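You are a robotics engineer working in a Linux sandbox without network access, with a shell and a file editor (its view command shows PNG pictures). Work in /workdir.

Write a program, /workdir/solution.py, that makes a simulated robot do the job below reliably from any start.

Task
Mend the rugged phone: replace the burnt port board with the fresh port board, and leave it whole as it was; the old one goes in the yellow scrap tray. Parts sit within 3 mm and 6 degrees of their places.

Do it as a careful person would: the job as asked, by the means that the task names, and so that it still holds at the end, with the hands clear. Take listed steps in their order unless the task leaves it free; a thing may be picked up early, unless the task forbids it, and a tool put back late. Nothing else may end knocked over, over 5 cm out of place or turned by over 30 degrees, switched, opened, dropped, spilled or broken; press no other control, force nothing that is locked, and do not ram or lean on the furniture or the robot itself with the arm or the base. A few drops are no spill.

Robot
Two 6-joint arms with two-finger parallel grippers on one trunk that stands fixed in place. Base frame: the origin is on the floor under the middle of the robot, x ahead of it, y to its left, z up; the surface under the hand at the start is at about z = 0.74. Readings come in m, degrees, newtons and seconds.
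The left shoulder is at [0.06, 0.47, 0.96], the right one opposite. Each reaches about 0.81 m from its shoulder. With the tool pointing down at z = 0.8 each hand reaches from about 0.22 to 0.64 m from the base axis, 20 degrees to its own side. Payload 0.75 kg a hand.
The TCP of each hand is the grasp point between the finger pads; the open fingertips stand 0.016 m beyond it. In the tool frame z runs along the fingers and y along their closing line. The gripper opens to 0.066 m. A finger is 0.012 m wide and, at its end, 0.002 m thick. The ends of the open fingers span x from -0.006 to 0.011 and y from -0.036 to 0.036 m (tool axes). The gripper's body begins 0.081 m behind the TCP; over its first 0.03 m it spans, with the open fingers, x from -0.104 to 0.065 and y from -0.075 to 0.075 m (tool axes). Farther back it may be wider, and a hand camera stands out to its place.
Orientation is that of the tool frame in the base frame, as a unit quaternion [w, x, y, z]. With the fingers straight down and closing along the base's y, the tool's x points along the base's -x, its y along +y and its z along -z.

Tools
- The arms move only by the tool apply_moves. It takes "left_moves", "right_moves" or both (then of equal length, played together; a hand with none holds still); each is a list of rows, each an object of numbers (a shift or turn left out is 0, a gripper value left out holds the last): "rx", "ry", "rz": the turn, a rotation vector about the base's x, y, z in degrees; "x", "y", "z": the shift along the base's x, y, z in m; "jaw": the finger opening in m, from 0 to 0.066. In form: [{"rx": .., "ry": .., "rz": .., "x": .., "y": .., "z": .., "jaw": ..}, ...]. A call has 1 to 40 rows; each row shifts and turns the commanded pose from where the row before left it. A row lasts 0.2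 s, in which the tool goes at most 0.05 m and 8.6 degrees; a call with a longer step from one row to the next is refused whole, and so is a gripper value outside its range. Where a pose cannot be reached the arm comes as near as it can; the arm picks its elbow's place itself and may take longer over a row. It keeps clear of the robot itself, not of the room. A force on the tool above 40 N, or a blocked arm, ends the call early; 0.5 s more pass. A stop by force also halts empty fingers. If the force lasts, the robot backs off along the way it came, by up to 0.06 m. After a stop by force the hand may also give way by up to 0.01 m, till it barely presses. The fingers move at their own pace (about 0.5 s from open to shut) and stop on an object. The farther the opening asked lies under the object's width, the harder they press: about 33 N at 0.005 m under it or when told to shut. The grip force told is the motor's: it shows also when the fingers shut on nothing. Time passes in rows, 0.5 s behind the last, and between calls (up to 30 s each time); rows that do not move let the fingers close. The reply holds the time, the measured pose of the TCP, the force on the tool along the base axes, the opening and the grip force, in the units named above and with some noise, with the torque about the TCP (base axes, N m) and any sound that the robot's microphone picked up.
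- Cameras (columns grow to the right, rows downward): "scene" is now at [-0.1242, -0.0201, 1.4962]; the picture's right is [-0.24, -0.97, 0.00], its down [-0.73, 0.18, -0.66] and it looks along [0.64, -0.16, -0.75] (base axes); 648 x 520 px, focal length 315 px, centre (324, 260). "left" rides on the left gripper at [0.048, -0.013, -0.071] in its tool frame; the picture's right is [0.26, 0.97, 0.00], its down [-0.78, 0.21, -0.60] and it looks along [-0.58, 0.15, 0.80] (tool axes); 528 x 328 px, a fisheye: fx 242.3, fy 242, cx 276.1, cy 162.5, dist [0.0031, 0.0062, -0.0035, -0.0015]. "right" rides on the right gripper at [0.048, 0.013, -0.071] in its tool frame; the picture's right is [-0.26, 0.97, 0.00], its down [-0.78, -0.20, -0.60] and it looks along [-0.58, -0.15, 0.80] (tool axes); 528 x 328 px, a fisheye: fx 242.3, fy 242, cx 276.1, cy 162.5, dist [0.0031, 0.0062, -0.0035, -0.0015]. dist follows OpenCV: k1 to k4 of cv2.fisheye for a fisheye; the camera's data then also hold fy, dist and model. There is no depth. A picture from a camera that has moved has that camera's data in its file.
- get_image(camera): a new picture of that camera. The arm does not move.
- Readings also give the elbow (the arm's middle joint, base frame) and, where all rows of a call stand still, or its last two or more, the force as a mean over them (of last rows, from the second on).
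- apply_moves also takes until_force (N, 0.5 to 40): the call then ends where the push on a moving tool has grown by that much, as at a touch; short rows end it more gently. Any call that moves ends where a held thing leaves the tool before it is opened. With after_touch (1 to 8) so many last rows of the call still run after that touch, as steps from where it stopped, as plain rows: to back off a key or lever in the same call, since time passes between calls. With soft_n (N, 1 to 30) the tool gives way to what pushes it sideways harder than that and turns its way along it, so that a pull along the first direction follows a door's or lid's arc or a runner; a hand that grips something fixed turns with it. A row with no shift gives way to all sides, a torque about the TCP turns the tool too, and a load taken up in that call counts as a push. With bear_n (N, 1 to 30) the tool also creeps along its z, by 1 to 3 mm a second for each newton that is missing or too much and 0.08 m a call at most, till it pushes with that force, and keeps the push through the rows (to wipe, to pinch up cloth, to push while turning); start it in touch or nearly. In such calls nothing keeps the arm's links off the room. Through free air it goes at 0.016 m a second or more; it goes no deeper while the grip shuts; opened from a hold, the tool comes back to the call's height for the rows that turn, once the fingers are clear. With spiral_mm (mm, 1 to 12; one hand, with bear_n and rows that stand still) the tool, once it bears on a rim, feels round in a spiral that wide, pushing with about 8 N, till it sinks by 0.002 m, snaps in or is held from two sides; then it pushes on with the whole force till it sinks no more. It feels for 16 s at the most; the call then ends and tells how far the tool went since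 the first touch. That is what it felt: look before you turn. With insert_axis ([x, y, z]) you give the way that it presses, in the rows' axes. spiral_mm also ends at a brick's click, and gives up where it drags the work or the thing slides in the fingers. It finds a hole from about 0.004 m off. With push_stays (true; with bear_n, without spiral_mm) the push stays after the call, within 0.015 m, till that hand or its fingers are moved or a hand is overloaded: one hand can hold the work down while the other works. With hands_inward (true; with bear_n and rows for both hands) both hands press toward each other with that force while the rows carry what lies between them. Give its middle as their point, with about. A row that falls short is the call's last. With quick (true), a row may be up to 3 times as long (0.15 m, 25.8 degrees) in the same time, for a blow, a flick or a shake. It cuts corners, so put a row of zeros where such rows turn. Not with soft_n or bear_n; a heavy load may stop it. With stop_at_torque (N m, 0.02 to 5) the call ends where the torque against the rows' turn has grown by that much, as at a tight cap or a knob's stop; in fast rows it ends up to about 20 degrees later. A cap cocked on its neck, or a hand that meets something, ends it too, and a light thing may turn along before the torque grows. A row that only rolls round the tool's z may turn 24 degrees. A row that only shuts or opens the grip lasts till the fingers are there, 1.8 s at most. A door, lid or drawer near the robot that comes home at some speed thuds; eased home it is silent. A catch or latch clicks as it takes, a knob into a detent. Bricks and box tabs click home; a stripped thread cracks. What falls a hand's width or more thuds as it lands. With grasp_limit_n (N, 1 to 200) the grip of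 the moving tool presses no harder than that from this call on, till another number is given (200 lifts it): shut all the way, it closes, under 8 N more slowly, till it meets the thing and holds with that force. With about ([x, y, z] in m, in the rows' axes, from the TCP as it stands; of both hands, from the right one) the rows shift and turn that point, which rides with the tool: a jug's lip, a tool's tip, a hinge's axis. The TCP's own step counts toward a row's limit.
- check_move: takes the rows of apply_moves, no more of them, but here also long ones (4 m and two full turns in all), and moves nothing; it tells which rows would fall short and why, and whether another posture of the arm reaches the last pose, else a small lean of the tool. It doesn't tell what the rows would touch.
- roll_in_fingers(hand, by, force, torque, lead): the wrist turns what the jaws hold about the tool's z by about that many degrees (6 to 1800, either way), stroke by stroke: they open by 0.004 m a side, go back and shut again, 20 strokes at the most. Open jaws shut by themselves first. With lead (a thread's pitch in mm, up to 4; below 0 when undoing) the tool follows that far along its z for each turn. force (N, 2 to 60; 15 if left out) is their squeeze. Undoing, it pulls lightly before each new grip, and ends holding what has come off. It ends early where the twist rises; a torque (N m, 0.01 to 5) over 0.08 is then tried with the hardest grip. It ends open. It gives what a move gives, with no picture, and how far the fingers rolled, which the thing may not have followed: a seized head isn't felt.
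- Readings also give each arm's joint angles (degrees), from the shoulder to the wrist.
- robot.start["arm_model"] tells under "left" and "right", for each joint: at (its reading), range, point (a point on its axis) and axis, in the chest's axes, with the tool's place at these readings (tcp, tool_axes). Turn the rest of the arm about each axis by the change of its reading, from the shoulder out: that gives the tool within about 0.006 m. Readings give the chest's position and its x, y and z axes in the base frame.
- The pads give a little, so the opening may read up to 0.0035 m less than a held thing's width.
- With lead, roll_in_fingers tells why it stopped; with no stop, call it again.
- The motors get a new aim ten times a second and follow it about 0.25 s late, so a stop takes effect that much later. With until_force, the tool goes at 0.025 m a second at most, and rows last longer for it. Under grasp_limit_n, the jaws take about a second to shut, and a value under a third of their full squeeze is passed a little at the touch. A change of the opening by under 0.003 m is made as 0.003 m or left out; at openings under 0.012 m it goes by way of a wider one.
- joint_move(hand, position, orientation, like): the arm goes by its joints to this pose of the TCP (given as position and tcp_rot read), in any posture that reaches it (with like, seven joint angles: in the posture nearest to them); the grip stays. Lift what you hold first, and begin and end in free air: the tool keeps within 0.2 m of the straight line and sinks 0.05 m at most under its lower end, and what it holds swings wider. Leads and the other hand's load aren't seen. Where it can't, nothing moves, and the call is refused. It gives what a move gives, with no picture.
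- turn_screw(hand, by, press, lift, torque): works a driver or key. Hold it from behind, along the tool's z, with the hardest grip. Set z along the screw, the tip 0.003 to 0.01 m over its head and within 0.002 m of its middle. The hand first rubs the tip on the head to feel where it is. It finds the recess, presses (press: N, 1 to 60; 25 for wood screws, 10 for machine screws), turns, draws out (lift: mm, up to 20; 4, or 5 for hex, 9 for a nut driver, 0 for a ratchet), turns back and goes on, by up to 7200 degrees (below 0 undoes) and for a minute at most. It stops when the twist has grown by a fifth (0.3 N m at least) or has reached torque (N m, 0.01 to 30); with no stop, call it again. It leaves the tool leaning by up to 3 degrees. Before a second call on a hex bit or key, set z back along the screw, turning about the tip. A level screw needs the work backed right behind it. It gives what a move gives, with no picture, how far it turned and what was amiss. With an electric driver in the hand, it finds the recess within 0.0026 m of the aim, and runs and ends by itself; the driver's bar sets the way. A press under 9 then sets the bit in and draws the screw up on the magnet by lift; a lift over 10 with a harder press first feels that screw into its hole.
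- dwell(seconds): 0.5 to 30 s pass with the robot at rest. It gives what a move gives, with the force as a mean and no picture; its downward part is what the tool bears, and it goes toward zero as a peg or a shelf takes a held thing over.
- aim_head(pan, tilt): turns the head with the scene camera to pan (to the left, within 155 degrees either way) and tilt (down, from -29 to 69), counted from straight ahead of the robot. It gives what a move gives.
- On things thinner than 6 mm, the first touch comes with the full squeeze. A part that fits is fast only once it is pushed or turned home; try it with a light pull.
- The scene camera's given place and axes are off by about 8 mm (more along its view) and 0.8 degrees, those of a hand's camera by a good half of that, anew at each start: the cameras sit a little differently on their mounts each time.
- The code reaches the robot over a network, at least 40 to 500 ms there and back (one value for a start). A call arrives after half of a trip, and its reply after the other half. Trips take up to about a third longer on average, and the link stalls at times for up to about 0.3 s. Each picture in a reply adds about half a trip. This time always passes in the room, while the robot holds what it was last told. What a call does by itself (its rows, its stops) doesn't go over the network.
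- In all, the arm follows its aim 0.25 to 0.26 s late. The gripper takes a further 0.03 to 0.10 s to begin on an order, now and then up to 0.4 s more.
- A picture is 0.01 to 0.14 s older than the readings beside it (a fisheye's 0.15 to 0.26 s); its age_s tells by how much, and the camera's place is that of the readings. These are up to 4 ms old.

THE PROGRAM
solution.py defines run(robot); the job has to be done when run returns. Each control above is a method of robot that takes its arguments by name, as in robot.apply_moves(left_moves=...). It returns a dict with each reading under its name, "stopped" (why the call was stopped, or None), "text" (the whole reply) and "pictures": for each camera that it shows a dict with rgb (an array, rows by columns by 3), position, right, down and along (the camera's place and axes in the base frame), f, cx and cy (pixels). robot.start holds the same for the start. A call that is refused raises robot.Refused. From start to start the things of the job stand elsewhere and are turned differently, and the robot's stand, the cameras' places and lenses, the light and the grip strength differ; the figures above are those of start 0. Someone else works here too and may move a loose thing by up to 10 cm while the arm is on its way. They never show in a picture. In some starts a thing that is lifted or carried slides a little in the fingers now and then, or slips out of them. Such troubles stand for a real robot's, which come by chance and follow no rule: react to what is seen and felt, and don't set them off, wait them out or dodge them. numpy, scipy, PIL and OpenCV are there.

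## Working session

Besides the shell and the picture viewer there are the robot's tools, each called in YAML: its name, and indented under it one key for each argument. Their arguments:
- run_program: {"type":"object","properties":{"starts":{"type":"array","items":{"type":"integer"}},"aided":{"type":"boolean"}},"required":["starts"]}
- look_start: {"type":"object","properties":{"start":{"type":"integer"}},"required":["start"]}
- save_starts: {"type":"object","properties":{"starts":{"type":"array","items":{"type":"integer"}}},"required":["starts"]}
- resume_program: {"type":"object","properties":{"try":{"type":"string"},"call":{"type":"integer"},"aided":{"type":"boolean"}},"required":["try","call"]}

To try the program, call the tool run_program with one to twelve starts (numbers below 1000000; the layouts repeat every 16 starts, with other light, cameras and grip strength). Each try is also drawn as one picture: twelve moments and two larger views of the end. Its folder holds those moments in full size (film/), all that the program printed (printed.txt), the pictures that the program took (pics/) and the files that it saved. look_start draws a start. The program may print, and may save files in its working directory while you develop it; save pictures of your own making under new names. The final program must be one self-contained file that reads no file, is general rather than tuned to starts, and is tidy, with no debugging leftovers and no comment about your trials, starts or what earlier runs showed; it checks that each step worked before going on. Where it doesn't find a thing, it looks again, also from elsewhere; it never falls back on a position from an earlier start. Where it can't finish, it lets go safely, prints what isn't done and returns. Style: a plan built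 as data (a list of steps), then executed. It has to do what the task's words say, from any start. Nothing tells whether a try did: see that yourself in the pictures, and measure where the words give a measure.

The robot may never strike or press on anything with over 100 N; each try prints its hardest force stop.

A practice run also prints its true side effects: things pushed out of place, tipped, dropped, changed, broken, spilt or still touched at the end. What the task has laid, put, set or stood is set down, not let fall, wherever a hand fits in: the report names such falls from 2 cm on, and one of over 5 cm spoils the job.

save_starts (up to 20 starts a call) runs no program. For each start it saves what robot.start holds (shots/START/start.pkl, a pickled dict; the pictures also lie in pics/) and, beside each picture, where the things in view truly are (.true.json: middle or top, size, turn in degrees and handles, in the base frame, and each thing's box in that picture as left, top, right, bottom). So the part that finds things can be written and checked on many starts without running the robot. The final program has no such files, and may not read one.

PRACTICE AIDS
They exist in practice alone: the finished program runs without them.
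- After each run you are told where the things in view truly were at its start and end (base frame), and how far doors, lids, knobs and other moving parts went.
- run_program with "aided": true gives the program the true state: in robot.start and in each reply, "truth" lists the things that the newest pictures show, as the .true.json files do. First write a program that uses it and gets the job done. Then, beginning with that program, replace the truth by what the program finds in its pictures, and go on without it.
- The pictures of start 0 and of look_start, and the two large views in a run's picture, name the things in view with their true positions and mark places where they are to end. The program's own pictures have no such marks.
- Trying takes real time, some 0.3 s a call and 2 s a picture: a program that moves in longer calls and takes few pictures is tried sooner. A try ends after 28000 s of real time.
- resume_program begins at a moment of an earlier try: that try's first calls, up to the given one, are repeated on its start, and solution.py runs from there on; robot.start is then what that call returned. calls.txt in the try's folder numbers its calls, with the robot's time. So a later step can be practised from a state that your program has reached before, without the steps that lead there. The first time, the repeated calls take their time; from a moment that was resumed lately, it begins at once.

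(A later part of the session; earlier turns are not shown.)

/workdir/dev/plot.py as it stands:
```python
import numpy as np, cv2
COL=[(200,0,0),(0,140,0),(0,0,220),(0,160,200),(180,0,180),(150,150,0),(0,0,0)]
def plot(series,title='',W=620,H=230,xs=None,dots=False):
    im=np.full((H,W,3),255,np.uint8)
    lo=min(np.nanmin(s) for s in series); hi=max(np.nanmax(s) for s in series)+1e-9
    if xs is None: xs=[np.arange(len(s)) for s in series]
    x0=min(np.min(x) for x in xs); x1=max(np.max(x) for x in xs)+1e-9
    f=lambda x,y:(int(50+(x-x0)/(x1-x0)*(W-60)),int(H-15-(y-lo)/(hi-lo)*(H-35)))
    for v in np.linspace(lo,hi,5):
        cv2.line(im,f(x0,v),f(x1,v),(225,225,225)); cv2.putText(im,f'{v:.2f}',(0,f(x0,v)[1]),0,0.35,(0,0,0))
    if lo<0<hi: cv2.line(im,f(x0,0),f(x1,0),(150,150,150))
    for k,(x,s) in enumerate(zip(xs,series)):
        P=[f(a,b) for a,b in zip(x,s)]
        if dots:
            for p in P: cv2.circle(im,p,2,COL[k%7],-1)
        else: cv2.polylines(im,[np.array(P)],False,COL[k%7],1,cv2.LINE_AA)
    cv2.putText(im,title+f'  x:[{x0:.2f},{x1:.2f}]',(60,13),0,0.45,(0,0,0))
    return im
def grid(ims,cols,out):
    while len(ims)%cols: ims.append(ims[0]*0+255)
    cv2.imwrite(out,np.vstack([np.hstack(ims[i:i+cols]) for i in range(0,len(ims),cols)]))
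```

```bash
cd /workdir; ls; ls src dev runs; cat src/a_geom.py src/c_model.py
```

```text
dev
pics
runs
shots
solution.py
src
start0
dev:
dv.py
e1.py
e10.py
e11.py
e12.py
e13.py
e14.py
e15.py
e16.py
e17.py
e2.py
e3.py
e4.py
e5.py
e6.py
e7.py
e8.py
e9.py
fake.py
plot.py
sheet.py
vis0.py
xlib.py
xv.py

runs:
002_start1
003_start0
004_start0
005_start0
006_start0
006_start1
007_start0
008_start0
009_start0
010_start0
011_start0
012_start0
013_start0
014_start0
015_start1
016_start1
017_start1
018_start1
019_start1
019_start2
020_start1
021_start1
021_start2
021_start3

src:
a_geom.py
b_vision.py
c_model.py
d_arm.py
import cv2
import numpy as np
from scipy.spatial.transform import Rotation

MM = 0.001
DEG = np.pi / 180


# ---------------------------------------------------------------- poses

def pose(position=(0, 0, 0), rotation=None):
    """A rigid pose as a 4 x 4 matrix."""
    out = np.eye(4)
    out[:3, 3] = position
    if rotation is not None:
        out[:3, :3] = rotation
    return out


def turn(axis, degrees):
    return Rotation.from_euler(axis, degrees, degrees=True).as_matrix()


def flat_pose(x, y, z, yaw=0.0):
    return pose((x, y, z), turn("z", yaw))


def inverse(t):
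    return pose(-t[:3, :3].T @ t[:3, 3], t[:3, :3].T)


def apply(t, points):
    return np.asarray(points) @ t[:3, :3].T + t[:3, 3]


def nudge(step):
    """The pose of a shift and a rotation vector, six numbers in all."""
    return pose(step[:3], Rotation.from_rotvec(step[3:]).as_matrix())


def as_step(t):
    return np.r_[t[:3, 3], Rotation.from_matrix(t[:3, :3]).as_rotvec()]


def gap(target, actual):
    """Shift and rotation vector, along the outer axes, from one pose to another."""
    rotation = Rotation.from_matrix(target[:3, :3] @ actual[:3, :3].T)
    return np.r_[target[:3, 3] - actual[:3, 3], rotation.as_rotvec()]


def shifted(t, step):
    """A pose shifted along the outer axes and, with six numbers, turned about them."""
    rotation = t[:3, :3] if len(step) == 3 else nudge(step)[:3, :3] @ t[:3, :3]
    return pose(t[:3, 3] + step[:3], rotation)


def yaw_of(t):
    return np.degrees(np.arctan2(t[1, 0], t[0, 0]))


def tilt_of(t):
    return np.degrees(np.arccos(np.clip(t[2, 2], -1, 1)))


def wrap(degrees):
    return (degrees + 180) % 360 - 180


def spread(shift_mm, turn_deg):
    """Standard deviations of a pose; each argument is one number or three."""
    return np.r_[np.broadcast_to(shift_mm, 3) * MM, np.broadcast_to(turn_deg, 3) * DEG]


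DARK_LEVEL = 15.0
LENS_CIRCLE = 264
SIDE_SHADE = 0.5
FAINT_STEP = 0.16
EDGE_NOISE = 1.0
COLOUR_WEIGHT = np.eye(3) - 0.5 / 3
COLOURS = {"bench": (120, 150, 130), "blue": (60, 80, 130), "black": (45, 47, 48), "orange": (200, 105, 45), "steel": (175, 180, 180),
           "green": (25, 95, 50), "gold": (190, 150, 60), "rest": (165, 165, 160), "yellow": (170, 145, 20)}
HOLDER = [(0, 0, 116, 200, 6.5, 0, 10, "blue", "foot")] + [(sx * 51, sy * 93, 6, 6, 3, 10, 10.5, "steel") for sx in (-1, 1) for sy in (-1, 1)]
PHONE = [(0, 0, 76, 160, 7, 10, 17, "black", "foot"), (0, -61.3, 76, 37.5, 8, 17, 27.8, "black"), (6.7, -60.7, 47, 22.5, 6, 27.8, 28.3, "orange")]
COVER = [(0, 0, 76, 122, 6, 0, 13.5, "orange", "foot"), (0, -7.8, 23, 51, 3.3, 13.5, 22.3, "black", "foot")]
```

```bash
cd /workdir; cat src/b_vision.py src/d_arm.py
```

```text
# ---------------------------------------------------------------- pictures

class View:
    """One picture with its lens and the camera's pose."""

    def __init__(self, picture):
        self.rgb = np.ascontiguousarray(picture["rgb"])
        self.focal = np.array([picture["f"], picture.get("fy", picture["f"])])
        self.centre = np.array([picture["cx"], picture["cy"]])
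        self.dist = picture.get("dist") if picture.get("model") == "fisheye" else None
        axes = np.array([picture["right"], picture["down"], picture["along"]]).T
        self.told = pose(picture["position"], Rotation.from_matrix(axes).as_matrix())
        self.pose = self.told.copy()
        self.tone = np.log(self.rgb.astype(np.float32) + DARK_LEVEL)
        self.clear = np.ones(self.rgb.shape[:2], np.uint8)
        if self.dist is not None:
            v, u = np.indices(self.clear.shape)
            self.clear[np.hypot(u - self.centre[0], v - self.centre[1]) > LENS_CIRCLE] = 0

    def _bend(self, angle):
        k, a2 = self.dist, angle * angle
        return 1 + a2 * (k[0] + a2 * (k[1] + a2 * (k[2] + a2 * k[3])))

    def pixels(self, points):
        """Pixels of points given in the camera's frame."""
        xy, z = points[..., :2], points[..., 2:]
        if self.dist is None:
            return self.centre + self.focal * xy / np.maximum(z, 1e-6)
        radius = np.linalg.norm(xy, axis=-1, keepdims=True) + 1e-12
        angle = np.arctan2(radius, z)
        return self.centre + self.focal * xy / radius * angle * self._bend(angle)

    def project(self, points):
        return self.pixels(apply(inverse(self.pose), points))

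    def rays(self, pixels):
        """Unit directions of pixels, in the camera's frame."""
        xy = (np.asarray(pixels, float) - self.centre) / self.focal
        radius = np.linalg.norm(xy, axis=-1, keepdims=True) + 1e-12
        angle = np.arctan(radius) if self.dist is None else radius
        for _ in range(0 if self.dist is None else 4):
            angle = radius / self._bend(angle)
        return np.concatenate([np.sin(angle) * xy / radius, np.cos(angle)], -1)

    def on_level(self, pixels, z):
        """Where the rays of pixels meet the level at height z."""
        rays = self.rays(pixels) @ self.pose[:3, :3].T
        return self.pose[:3, 3] + rays * (z - self.pose[2, 3]) / np.minimum(rays[..., 2:], -1e-3)

    def sees(self, pixels):
        return sample(self.clear, pixels, cv2.INTER_NEAREST) > 0


def sample(image, pixels, mode=cv2.INTER_LINEAR):
    """The image's values at an array of pixel places; zero outside of it."""
    flat = np.asarray(pixels, np.float32).reshape(-1, 2)
    padded = np.zeros(((len(flat) // 1024 + 1) * 1024, 2), np.float32)
    padded[:len(flat)] = flat
    values = cv2.remap(image, padded.reshape(-1, 1024, 2), None, mode)
    values = values.reshape(len(padded), *image.shape[2:])[:len(flat)]
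    return values.reshape(*np.shape(pixels)[:-1], *image.shape[2:])


# ---------------------------------------------------------------- shapes and their edges

def outline(width, length, radius, counts):
    """Points and tangents round a rectangle with rounded corners."""
    points, tangents = [], []
    half = np.array([width, length]) / 2
    for side in range(4):
        out = np.array([np.cos(side * np.pi / 2), np.sin(side * np.pi / 2)]).round()
        along = np.array([-out[1], out[0]])
        run = abs(along) @ half - radius
        for s in (np.arange(counts[side % 2]) + 0.5) / max(counts[side % 2], 1) * 2 - 1:
            points.append(out * half + along * run * s)
            tangents.append(along)
        for a in (np.arange(counts[2]) + 0.5) / max(counts[2], 1) * np.pi / 2:
            points.append((out + along) * (half - radius) + radius * (out * np.cos(a) + along * np.sin(a)))
            tangents.append(along * np.cos(a) - out * np.sin(a))
    return np.array(points), np.array(tangents)


class Shape:
    """A solid built of upright blocks: x, y, width, length, corner radius, bottom, top (mm), colour."""

    def __init__(self, blocks, spacing=2.0, counts=None):
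        self.blocks = np.array([block[:7] for block in blocks], float) * MM
        self.colours = np.array([COLOURS[block[7]] for block in blocks], float)
        self.counts = counts or [
            [int(round(run / spacing)) for run in (b[3] - 2 * b[4], b[2] - 2 * b[4], b[4] * np.pi / 2)]
            for b in blocks]
        points, tangents, owners = [], [], []
        for index, (x, y, width, length, radius, bottom, top) in enumerate(self.blocks):
            if "plain" in blocks[index][8:]:
                continue
            ring, along = outline(width, length, radius, self.counts[index])
            for z in (top, bottom) if "foot" in blocks[index][8:] else (top,):
                points.append(np.c_[ring + (x, y), np.full(len(ring), z)])
                tangents.append(np.c_[along, np.zeros(len(ring))])
                owners.append(np.full(len(ring), index))
        self.points, self.tangents, self.owners = map(np.concatenate, (points, tangents, owners))

    def cast(self, origin, rays):
        """Distance and colour of what each ray meets first."""
        x, y, width, length, radius, bottom, top = self.blocks.T
        half = np.c_[width, length, top - bottom] / 2
        start = origin - np.c_[x, y, (top + bottom) / 2]
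        rays = np.where(abs(rays) < 1e-9, 1e-9, rays)
        middle, reach = -start / rays[:, None], half / abs(rays)[:, None]
        enter, leave = middle - reach, (middle + reach).min(-1)
        depth, level = enter.max(-1), enter.argmax(-1) == 2
        depth[(depth > leave) | (leave < 0)] = np.inf
        i, j = np.nonzero(np.isfinite(depth))
        hit = start[j, :2] + rays[i, :2] * depth[i, j, None]
        inner = half[j, :2] - radius[j, None]
        corner = (abs(hit) > inner).all(1) & (np.linalg.norm(abs(hit) - inner, axis=1) > radius[j])
        i, j, off = i[corner], j[corner], (hit - np.sign(hit) * inner)[corner]
        a, b = (rays[i, :2] ** 2).sum(1), (off * rays[i, :2]).sum(1)
        root = b * b - a * ((off ** 2).sum(1) - radius[j] ** 2)
        farther = depth[i, j] - (b + np.sqrt(np.maximum(root, 0))) / a
        depth[i, j] = np.where((root > 0) & (b < 0) & (farther < leave[i, j]), farther, np.inf)
        level[i, j] = False
        rows, first = np.arange(len(rays)), depth.argmin(1)
        return depth[rows, first], self.colours[first] * np.where(level[rows, first], 1, SIDE_SHADE)[:, None]


class Body:
    """A shape at a pose in the work frame."""

    def __init__(self, shape, at):
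        self.shape, self.pose = shape, at


def cast(view, bodies, pixels):
    """Distance and colour that the bodies, or the bench behind them, show at some pixels."""
    rays = view.rays(pixels)
    depth, colour = np.full(len(rays), np.inf), np.tile(np.array(COLOURS["bench"], float), (len(rays), 1))
    for body in bodies:
        camera = inverse(body.pose) @ view.pose
        d, c = body.shape.cast(camera[:3, 3], rays @ camera[:3, :3].T)
        colour[d < depth] = c[d < depth]
        depth = np.minimum(depth, d)
    return depth, colour


class Edges:
    """The edge points of a body that a view should show, with the step in colour across each."""

    def __init__(self, view, body, bodies):
        local = inverse(view.pose) @ body.pose
        points = apply(local, body.shape.points)
        pixels = view.pixels(points)
        index = np.nonzero(view.sees(pixels))[0]
        points, pixels = points[index], pixels[index]
        along = view.pixels(points + body.shape.tangents[index] @ local[:3, :3].T * 0.1 * MM) - pixels
        normals = along[:, ::-1] * (1, -1) / (np.linalg.norm(along, axis=1, keepdims=True) + 1e-12)
        depth, colour = cast(view, bodies, np.vstack([pixels, pixels + normals, pixels - normals]))
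        tones = np.log(colour + DARK_LEVEL).reshape(3, -1, 3)
        steps = (tones[1] - tones[2]) @ COLOUR_WEIGHT
        size = np.linalg.norm(steps, axis=1)
        keep = (depth[:len(index)] > np.linalg.norm(points, axis=1) - 0.3 * MM) & (size > FAINT_STEP)
        self.index, self.pixels, self.normals = index[keep], pixels[keep], normals[keep]
        self.points = body.shape.points[self.index]
        self.sizes = size[keep]
        self.filters = (steps[keep] / size[keep, None]) @ COLOUR_WEIGHT

    def find(self, view, reach):
        """Seek each edge along its normal; notes its place and how strong it is there."""
        offsets = np.arange(-2 * reach - 4, 2 * reach + 5) / 2
        across = self.pixels[:, None] + offsets[:, None] * self.normals[:, None]
        along = self.normals[:, None, ::-1] * (1, -1)
        tones = sum(sample(view.tone, across + s * along) for s in (-1, 0, 1)) / 3
        line = np.einsum("nkc,nc->nk", tones, self.filters)
        clear = view.sees(across)
        rise = (line[:, 4:] + line[:, 3:-1] - line[:, 1:-3] - line[:, :-4]) * 0.75
        rise[~(clear[:, 4:] & clear[:, :-4])] = 0
        offsets = offsets[2:-2]
        peak = (rise[:, 1:-1] >= rise[:, 2:]) & (rise[:, 1:-1] > rise[:, :-2])
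        merit = np.minimum(rise[:, 1:-1] / self.sizes[:, None], 0.8) * (1 - 0.4 * abs(offsets[1:-1]) / reach)
        rows, best = np.arange(len(rise)), np.where(peak, merit, -1).argmax(1) + 1
        low, top, high = rise[rows, best - 1], rise[rows, best], rise[rows, best + 1]
        fine = np.clip((high - low) / np.maximum(2 * (2 * top - low - high), 1e-6), -1, 1) / 2
        self.targets = self.pixels + (offsets[best] + fine)[:, None] * self.normals
        strong = peak[rows, best - 1] & (top > 0.2 * self.sizes) & (top > FAINT_STEP / 2)
        self.weights = strong * np.clip(top / 0.5, 0, 1)

    def errors(self, view, body):
        return ((view.project(apply(body.pose, self.points)) - self.targets) * self.normals).sum(1)


def slopes(view, local, points, normals):
    """How far points move along their normals in the picture as their frame is nudged."""
    seen = apply(local, points)
    pixels = view.pixels(seen)
    rates = np.stack([((view.pixels(seen + axis * 1e-6) - pixels) * normals).sum(1) / 1e-6
                      for axis in local[:3, :3].T], 1)
    return np.c_[rates, np.cross(points, rates)]


def fit(view, bodies, loose, reaches=(6, 4, 2, 2)):
    """Move the camera and bodies in loose, each within its spread, till the edges meet the picture's.

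    Returns, for each body, the share of its edge points that agree and the number in sight.
    """
    things = list(loose)
    priors = [thing.pose.copy() for thing in things]
    sigma = np.concatenate([np.maximum(loose[thing], 1e-7) for thing in things])
    for reach in reaches:
        edges = {body: Edges(view, body, bodies) for body in bodies}
        for e in edges.values():
            e.find(view, reach)
        for width in (reach, reach / 2, max(reach / 3, 0.8), max(reach / 4, 0.6)):
            matrix = np.diag(sigma ** -2)
            vector = np.concatenate([as_step(inverse(p) @ t.pose) for p, t in zip(priors, things)]) / sigma ** 2
            for body, e in edges.items():
                errors = e.errors(view, body)
                rows = np.zeros((len(errors), len(sigma)))
                local = inverse(view.pose) @ body.pose
                for k, thing in enumerate(things):
                    if thing is body:
                        rows[:, 6 * k:6 * k + 6] = slopes(view, local, e.points, e.normals)
                    elif thing is view:
                        rows[:, 6 * k:6 * k + 6] = -slopes(view, np.eye(4), apply(local, e.points), e.normals)
                weights = e.weights / (1 + (errors / width) ** 2) ** 2 / EDGE_NOISE ** 2
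                matrix += rows.T @ (rows * weights[:, None])
                vector += rows.T @ (errors * weights)
            for thing, step in zip(things, -np.linalg.solve(matrix, vector).reshape(-1, 6)):
                thing.pose = thing.pose @ nudge(step)
    agree = {body: (abs(e.errors(view, body)) < 1.2) & (e.weights > 0) for body, e in edges.items()}
    return {body: (a.sum() / max(len(a), 1), len(a)) for body, a in agree.items()}


def edge_scores(view, edges, pixels, blur):
    """How well the picture shows these edges at each of several sets of pixel places."""
    tone = cv2.GaussianBlur(view.tone, (0, 0), blur)
    step = edges.normals * blur * 1.3
    rise = np.einsum("knc,nc->kn", sample(tone, pixels + step) - sample(tone, pixels - step), edges.filters)
    clear = view.sees(pixels + 1.5 * step) & view.sees(pixels - 1.5 * step)
    return (np.clip(rise / edges.sizes, -0.3, 0.6) * clear).sum(1)



# ---------------------------------------------------------------- the arm

JOINTS = [0, 1, 3, 4, 5, 6]
PLAY = np.array([0.3, 0.8, 0.3, 0.18, 0.1, 0.25]) * DEG
SAG = np.array([0.0, 2.3, 1.3, 0.0, 0.0, 0.0]) * DEG
SHOULDER_MOST = 66.0 * DEG
ELBOW_LEAST = 28.0 * DEG
STILL = {"x": 0.0}
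ROW_KEYS = ("x", "y", "z", "rx", "ry", "rz")
CREEP_TIME = np.array([15.0, 40.0, 12.0, 30.0, 30.0, 40.0])
UP = np.array([0.0, 0.0, 1.0])
SMALL_TURN = np.array([0.1, 0.08, 0.15, 0.1, 0.05, 0.15]) * DEG


class Trouble(Exception):
    """Something that keeps a step from being done."""


class Chain:
    """The arm's kinematics."""

    def __init__(self, start):
        model, chest = start["arm_model"]["right"], np.array(start["chest position"])
        self.zero = np.radians(model["at"])[JOINTS]
        self.range = np.radians(model["range"])[JOINTS]
        self.range[1, 1], self.range[2, 0] = SHOULDER_MOST, ELBOW_LEAST
        self.points = np.array(model["point"])[JOINTS] + chest
        axes = np.array(model["axis"])[JOINTS]
        self.axes = axes / np.linalg.norm(axes, axis=1, keepdims=True)
        self.tool = pose(model["tcp"] + chest, Rotation.from_matrix(np.transpose(model["tool_axes"])).as_matrix())

    def forward(self, joints):
        """The tool's pose and its Jacobian."""
        turns = Rotation.from_rotvec(self.axes * (joints - self.zero)[:, None]).as_matrix()
        link, axes, points = np.eye(4), [], []
        for axis, point, rotation in zip(self.axes, self.points, turns):
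            axes.append(link[:3, :3] @ axis)
            points.append(apply(link, point))
            link = link @ pose(point - rotation @ point, rotation)
        tool = link @ self.tool
        return tool, np.vstack([np.cross(axes, tool[:3, 3] - np.array(points)).T, np.transpose(axes)])

    def solve(self, target, joints):
        """The joint angles next to the given ones that put the tool at the target; None if there are none."""
        for _ in range(40):
            tool, jacobian = self.forward(joints)
            step = np.linalg.solve(jacobian.T @ jacobian + 1e-7 * np.eye(6), jacobian.T @ gap(target, tool))
            joints = joints + step * min(1, 0.3 / (abs(step).max() + 1e-12))
            if abs(step).max() < 1e-6:
                return joints
        return None

    def allows(self, joints):
        return joints is not None and (joints > self.range[:, 0]).all() and (joints < self.range[:, 1]).all()


class Arm:
    """The right arm. A joint follows only once its aim leads it by its play, and it sags under gravity."""

    def __init__(self, robot):
        self.robot, self.chain, self.heard = robot, Chain(robot.start), []
        self.play, self.lead, self.offset = PLAY * 0.9, np.zeros(6), np.zeros(6)
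        self.time = robot.start["time"]
        self.note(robot.start)
        self.aim = self.joints.copy()

    def note(self, reply):
        w, *xyz = reply["right_tcp_rot"]
        read = pose(reply["right_position"], Rotation.from_quat([*xyz, w]).as_matrix())
        joints = np.radians(reply["right_joint angles"])[JOINTS]
        tool, jacobian = self.chain.forward(joints)
        weights = 1 / spread(0.1, 0.045)
        matrix = np.vstack([jacobian * weights[:, None], np.eye(6) / (0.03 * DEG)])
        self.joints = joints + np.linalg.lstsq(matrix, np.r_[gap(read, tool) * weights, np.zeros(6)], rcond=None)[0]
        self.read, self.jacobian = self.chain.forward(self.joints)
        self.width, self.force = reply["right_grip_width"], np.array(reply["right_force"])
        self.heard += [line[6:].strip() for line in reply["text"].splitlines() if line.startswith("heard:")]
        self.lead *= np.exp((self.time - reply["time"]) / CREEP_TIME)
        self.time = reply["time"]

    def aim_for(self, joints, lead=0):
        """The aim that leads these joint angles by so much, with the sag made up for."""
        return joints - SAG * abs(self.chain.forward(joints)[1][2]) + self.offset + lead

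    def anchor(self):
        """Set the aim outright, since rows only ever add to it."""
        self.aim = self.aim_for(self.joints)
        target = self.chain.forward(self.aim)[0]
        orientation = np.roll(Rotation.from_matrix(target[:3, :3]).as_quat(), 1)
        like = np.insert(np.degrees(self.aim), 2, 0.0)
        self.note(self.robot.joint_move(hand="right", position=target[:3, 3].tolist(),
                                        orientation=orientation.tolist(), like=like.tolist()))

    def send(self, aims, free=True, **options):
        """Lead the aim through some joint angles. In free air, learn how far off they end."""
        rows, lead, last = [], self.lead, self.chain.forward(self.aim)[0]
        for aim in aims:
            target = self.chain.forward(aim)[0]
            step = gap(target, last)
            count = int(max(np.linalg.norm(step[:3]) / 0.049, np.linalg.norm(step[3:]) / (8.5 * DEG))) + 1
            rows += [dict(zip(ROW_KEYS, (step / count / np.repeat((1, DEG), 3)).tolist()))] * count
            lead, last, self.aim = np.clip(lead + aim - self.aim, -self.play, self.play), target, aim
        reply = self.robot.apply_moves(right_moves=rows + [STILL], **options)
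        self.note(reply)
        self.lead = lead
        if reply["stopped"]:
            self.aim, self.lead = self.joints.copy(), np.zeros(6)
            raise Trouble("the arm met something")
        if free:
            self.offset += 0.3 * (self.aim - self.aim_for(self.joints, self.lead))

    def path(self, start, targets, stride):
        """Joint angles along straight lines through some poses."""
        path = [self.joints]
        for target in targets:
            step = gap(target, start)
            count = int(max(np.linalg.norm(step[:3]) / stride, np.linalg.norm(step[3:]) / (7.5 * DEG))) + 1
            for k in range(1, count + 1):
                path.append(self.chain.solve(shifted(start, step * k / count), path[-1]))
                if path[-1] is None:
                    break
            if not self.chain.allows(path[-1]):
                raise Trouble("a pose is out of reach")
            start = target

    def glide(self, *targets, stride=0.04, free=True):
        """Go straight through some poses, to within a few millimetres."""
        path = self.path(self.read, targets, stride)
        leads = np.clip(np.diff(path, axis=0) * 6, -self.play, self.play)
        aims = [self.aim_for(joints, lead) for joints, lead in zip(path[1:], leads)]
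        self.send([self.aim_for(path[0], 0.7 * leads[0])] + aims + [aims[-1], self.aim_for(path[-1])], free)

    def push(self, step, rows=1, **options):
        """Shift the aim, and with six numbers turn it, without regard to the play."""
        start, aims = self.chain.forward(self.aim)[0], [self.aim]
        for k in range(1, rows + 1):
            aims.append(self.chain.solve(shifted(start, np.asarray(step) * k / rows), aims[-1]))
            if aims[-1] is None:
                raise Trouble("a pose is out of reach")
        self.send(aims[1:], **options)

    def hop(self, target):
        """A short move in which only the joints that must turn are led past their play."""
        step = np.linalg.solve(self.jacobian, gap(target, self.read))
        goal, sides = self.joints + step, np.clip(step / SMALL_TURN, -1, 1)
        self.send([self.aim_for(goal, sides * self.play)] * 2 + [self.aim_for(goal)])
        self.play = np.clip(self.play + 0.2 * sides * (goal - self.joints), 0.6 * PLAY, 1.4 * PLAY)

    def trim(self, error):
        """Work off a small level error by shifting the aim only, since every turn of the aim jolts the tool.

        Sideways the base joint creeps. Outward the wrist follows, as the shoulder's aim moves within its play.
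        """
        sideways, outward = np.linalg.solve(self.jacobian[:2, [0, 4]], error[:2])
        step = np.zeros(6)
        step[0] = (self.aim_for(self.joints) - self.aim)[0] + np.clip(6 * sideways, -self.play[0], self.play[0]) * 0.85
        step[4] = 0.7 * outward + 0.5 * np.clip(outward / (0.1 * DEG), -1, 1) * abs(np.sign(outward) * self.play[4] - self.lead[4])
        step[1] = -step[4]
        self.push(self.jacobian[:3] @ step, free=False)

    def settle(self, target, within, tries=30):
        """Bring the tool to a pose within some bounds on each of its six errors."""
        for _ in range(tries):
            error = gap(target, self.read)
            off = abs(error) > within
            TRACE(self, error, off)
            if not off.any():
                return True
            if off[2:].any() or np.linalg.norm(error[:2]) > 3 * MM:
                self.hop(target)
            else:
                self.trim(error)
        return False

    def jaws(self, width, **options):
        self.note(self.robot.apply_moves(right_moves=[{"jaw": float(width)}, STILL], **options))
```

```bash
cd /workdir; cat dev/dv.py dev/sheet.py dev/xv.py; cat dev/e17.py
```

```text
import sys,pickle,glob,time; sys.path.insert(0,'/workdir/dev')
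from plot import *
for f in ('a_geom','c_model','b_vision'): exec(open(f'/workdir/src/{f}.py').read())
np.set_printoptions(precision=3, suppress=True, linewidth=170)
def draw(view,bodies,sc=2,crop=None,dots=True,gamma=1.0,flip=True):
    im=(255*(view.rgb[...,::-1]/255.)**gamma).astype(np.uint8)
    im=cv2.resize(im,None,fx=sc,fy=sc,interpolation=cv2.INTER_CUBIC)
    if dots:
      for b in bodies:
        e=Edges(view,b,bodies); e.find(view,2); er=e.errors(view,b)
        for p,w,r in zip(e.pixels,e.weights,er):
            cv2.circle(im,tuple((((p+0.5)*sc-0.5)*16).round().astype(int)),14,(0,255,0) if w>0 and abs(r)<0.7 else (0,255,255) if w>0 and abs(r)<1.2 else (255,0,255),-1,cv2.LINE_AA,4)
    if crop is not None:
        x0,y0,x1,y1=[int(c*sc) for c in crop]; im=im[y0:y1,x0:x1]
    return np.ascontiguousarray(im[::-1,::-1]) if flip else im
def ortho(view,T,xr,yr,z,res=0.15,gamma=1.0,step=10):
    xs=np.arange(xr[0],xr[1],res); ys=np.arange(yr[1],yr[0],-res)
    X,Y=np.meshgrid(xs,ys); P=apply(T,np.stack([X,Y,X*0+z],-1)*MM)
    im=sample(view.rgb,view.project(P),cv2.INTER_CUBIC)[...,::-1]
    im=np.ascontiguousarray((255*(im/255.)**gamma).astype(np.uint8))
    for x in range(int(np.ceil(xr[0]/step))*step,int(xr[1]),step):
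        u=int(round((x-xr[0])/res)); cv2.putText(im,str(x),(u+2,12),0,0.4,(0,255,255)); cv2.line(im,(u,0),(u,8),(0,255,255))
        for y in range(int(np.ceil(yr[0]/step))*step,int(yr[1]),step):
            v=int(round((yr[1]-y)/res)); cv2.putText(im,str(y),(2,v-2),0,0.4,(0,255,255)); cv2.drawMarker(im,(u,v),(0,255,255),0,5)
    return im
def logviews(path):
    out=[]; last=None
    for tag,r,c in pickle.load(open(path,'rb')):
        if 'right_position' in r: last=r
        if 'pictures' in r and 'right' in r['pictures'] and 'right_position' not in r:
            v=View(r['pictures']['right']); v.read=last; v.tag=tag; v.truth=r.get('truth'); out.append(v)
    return out
def snap(view,bodies,rng=40,blur=2.5):
    """coarse: turn the camera so that the edges meet"""
    sh=np.stack(np.meshgrid(np.arange(-rng,rng+1,2),np.arange(-rng,rng+1,2)),-1).reshape(-1,1,2)
    sc=0;px=[]
    for b in bodies:
        e=Edges(view,b,bodies); sc=sc+edge_scores(view,e,e.pixels+sh,blur); px.append(e.pixels)
    m=np.vstack(px).mean(0); a,b=view.rays(m+sh[sc.argmax(),0]),view.rays(m)
    view.pose=view.pose@nudge(np.r_[0,0,0,np.cross(a,b)])
from scipy.optimize import least_squares
def bundle(V,build,P,free,reaches=(8,5,3,2,2),verbose=True):
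    """build(P,counts)-> {name:(blocks)}; each view has .scene(P)-> list of (name,pose). Fits P[free] and camera poses."""
    for reach in reaches:
        S={n:Shape(b) for n,b in build(P).items()}
        obs=[]
        for v in V:
            names=[n for n,_ in v.scene(P)]; B=[Body(S[n],T) for n,T in v.scene(P)]
            if not getattr(v,'fixed',False): fit(v,B,{v:spread(20,6)},(reach,))
            o=[]
            for b in B:
                e=Edges(v,b,B); e.find(v,reach); o.append(e)
            obs.append(o)
        def res(P,poses):
            S2={n:Shape(b,counts=S[n].counts) for n,b in build(P).items()}
            out=[]
            for v,o,T in zip(V,obs,poses):
                Ti=inverse(T)
                out.append(np.concatenate([((v.pixels(apply(Ti@Tb,S2[n].points[e.index]))-e.targets)*e.normals).sum(1) for (n,Tb),e in zip(v.scene(P),o)]))
            return out
        w0=[np.concatenate([e.weights for e in o]) for o in obs]
        for width in (reach,reach/2,max(reach/3,.7),max(reach/4,.5)):
            poses=[v.pose for v in V]; r0=res(P,poses); JP=[]
            for k in free:
                Q=dict(P); Q[k]+=0.01; JP.append([(a-b)/0.01 for a,b in zip(res(Q,poses),r0)])
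            JC=[]
            for k in range(6):
                d=np.zeros(6); d[k]=1e-5; JC.append([(a-b)/1e-5 for a,b in zip(res(P,[T@nudge(d) for T in poses]),r0)])
            n=len(free); N=n+6*len(V); H=np.diag(np.r_[np.full(n,0.3),np.tile(spread(20,6)**-2.,len(V))]); g=np.zeros(N)
            for i,v in enumerate(V):
                J=np.array([j[i] for j in JP]+[j[i]*(0 if getattr(v,'fixed',False) else 1) for j in JC]).T; w=w0[i]/(1+(r0[i]/width)**2)**2; ix=np.r_[np.arange(n),n+6*i+np.arange(6)]
                H[np.ix_(ix,ix)]+=J.T@(J*w[:,None]); g[ix]+=J.T@(w*r0[i])
            d=-np.linalg.solve(H,g)
            for k,x in zip(free,d): P[k]+=x
            for i,v in enumerate(V): v.pose=v.pose@nudge(d[n+6*i:n+6*i+6])
        r=np.concatenate(r0); w=np.concatenate(w0)>0
        if verbose: print('reach',reach,'median',np.median(abs(r[w])).round(3),'inl',((abs(r)<0.7)&w).mean().round(3))
    sd=np.sqrt(np.diag(np.linalg.inv(H)))
    print(', '.join(f'{k}={P[k]:.2f}±{s:.2f}' for k,s in zip(free,sd)))
    return P
def bodies_of(v,build,P):
    S={n:Shape(b) for n,b in build(P).items()}; return [Body(S[n],T) for n,T in v.scene(P)]
def zoom(rgb,box,sc,gamma=0.5,step=20):
    x0,y0,x1,y1=box
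    im=(255*(rgb[y0:y1,x0:x1,::-1]/255.)**gamma).astype(np.uint8); im=cv2.resize(im,None,fx=sc,fy=sc,interpolation=cv2.INTER_CUBIC)
    for x in range(-(-x0//step)*step,x1,step):
        u=int((x-x0+0.5)*sc); cv2.putText(im,str(x),(u+2,12),0,0.4,(0,255,255))
        for y in range(-(-y0//step)*step,y1,step):
            v=int((y-y0+0.5)*sc); cv2.putText(im,str(y),(2,v-2),0,0.4,(0,255,255)); cv2.drawMarker(im,(u,v),(0,255,255),0,5)
    return im
import sys, numpy as np, cv2, glob
# usage: sheet.py out scale cols [rot] files...
out=sys.argv[1]; sc=float(sys.argv[2]); cols=int(sys.argv[3]); fs=sys.argv[4:]
rot=fs[0]=='rot'
if rot: fs=fs[1:]
ims=[]
for f in fs:
    im=cv2.imread(f)
    if rot: im=im[::-1,::-1]
    im=cv2.resize(im,None,fx=sc,fy=sc,interpolation=cv2.INTER_CUBIC)
    cv2.putText(im,f.split('/')[-1][:-4],(4,16),0,0.55,(255,255,0),1)
    ims.append(im)
H=max(i.shape[0] for i in ims); W=max(i.shape[1] for i in ims)
ims=[cv2.copyMakeBorder(i,0,H-i.shape[0],0,W-i.shape[1],0) for i in ims]
while len(ims)%cols: ims.append(ims[0]*0)
cv2.imwrite(out,np.vstack([np.hstack(ims[i:i+cols]) for i in range(0,len(ims),cols)]))
def snap(view,bodies,rng=40,blur=2.5):
    sh=np.stack(np.meshgrid(np.arange(-rng,rng+1,2),np.arange(-rng,rng+1,2)),-1).reshape(-1,1,2)
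    sc=0;px=[]
    for b in bodies:
        e=Edges(view,b,bodies); sc=sc+edge_scores(view,e,e.pixels+sh,blur); px.append(e.pixels)
    m=np.vstack(px).mean(0); a,b=view.rays(m+sh[sc.argmax(),0]),view.rays(m)
    view.pose=view.pose@nudge(np.r_[0,0,0,np.cross(a,b)])
class V(C):
    def __init__(s,robot):
        C.__init__(s,robot); s.corr=np.array([-6e-3,3e-3,2e-3,2.5*DEG,-1.1*DEG,-6*DEG])
        s.M=nudge(np.array([48.1,12.75,-70.5,-25.7,-33.3,100.78])/[1e3,1e3,1e3,57.3,57.3,57.3])@nudge(np.r_[-0.2e-3,-2.9e-3,2e-3,0,0,0])
        s.corr=gap(shifted(pose(*s.pose('right'))@s.M,s.corr)@inverse(s.M),pose(*s.pose('right')))
    def true(s): return shifted(pose(*s.pose('right')),s.corr)
    def look(s,B,tag='pic'):
        v=View(s.pic('right',tag)['pictures']['right']); v.pose=s.true()@s.M
        snap(v,B,30); q=fit(v,B,{v:spread(10,3)},(10,6,4,2))
        s.corr=gap(v.pose@inverse(s.M),pose(*s.pose('right'))); T=s.true()
        print(tag,'true',(T[:3,3]*1e3).round(1),'corr',(s.corr/spread(1,1)).round(1),[(round(float(a),2),n) for a,n in q.values()])
        return v
    def to(s,p,R,**kw):
        T=shifted(pose(p,R),-s.corr); return s.move(T[:3,3],T[:3,:3],**kw)
    def jaw(s,w,**kw):
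        s.note(s.r.apply_moves(right_moves=[{'jaw':w},{'x':0.0},{'x':0.0}],**kw),'jaw')
np.set_printoptions(precision=2, suppress=True, linewidth=200)
def tool(yaw=0,pitch=0): return turn('z',yaw)@turn('y',-pitch)@np.diag([-1.,1,-1])
LOG=[]
def TRACE(a,e,off): LOG.append((BB[0]@e[:3]/MM,off[2:].any()))
BB=[0]
def run(robot):
    a=Arm(robot); a.anchor(); rng=np.random.default_rng(0); tol=spread((0.3,0.3,1.5),(1.2,1.2,0.4))
    for p,R in (([0.515,-0.075,0.83],tool(0,16)),([0.5,-0.12,0.83],tool(90,0)),([0.36,-0.07,0.81],tool(25,16))):
        T=pose(p,R); o=np.zeros(3); o[:2]=(T[:2,3]-a.chain.points[0][:2]); o/=np.linalg.norm(o); BB[0]=np.array([o,np.cross(UP,o),UP])
        a.glide(shifted(T,UP*0.04))
        for k in range(3):
            T=shifted(T,rng.normal(size=6)*spread((1,1,0),(0,0,0.5)))
            a.glide(shifted(T,UP*0.012)); a.glide(T); LOG.clear()
            ok=a.settle(T,tol); a.jaws(0.06)
            print(ok,len(LOG),' '.join('%s%.1f,%.1f,%.1f'%('H' if h else '',*e) for e,h in LOG),'| after',gap(T,a.read)/spread(1,1))
    print(a.play/DEG,a.offset/DEG)
```

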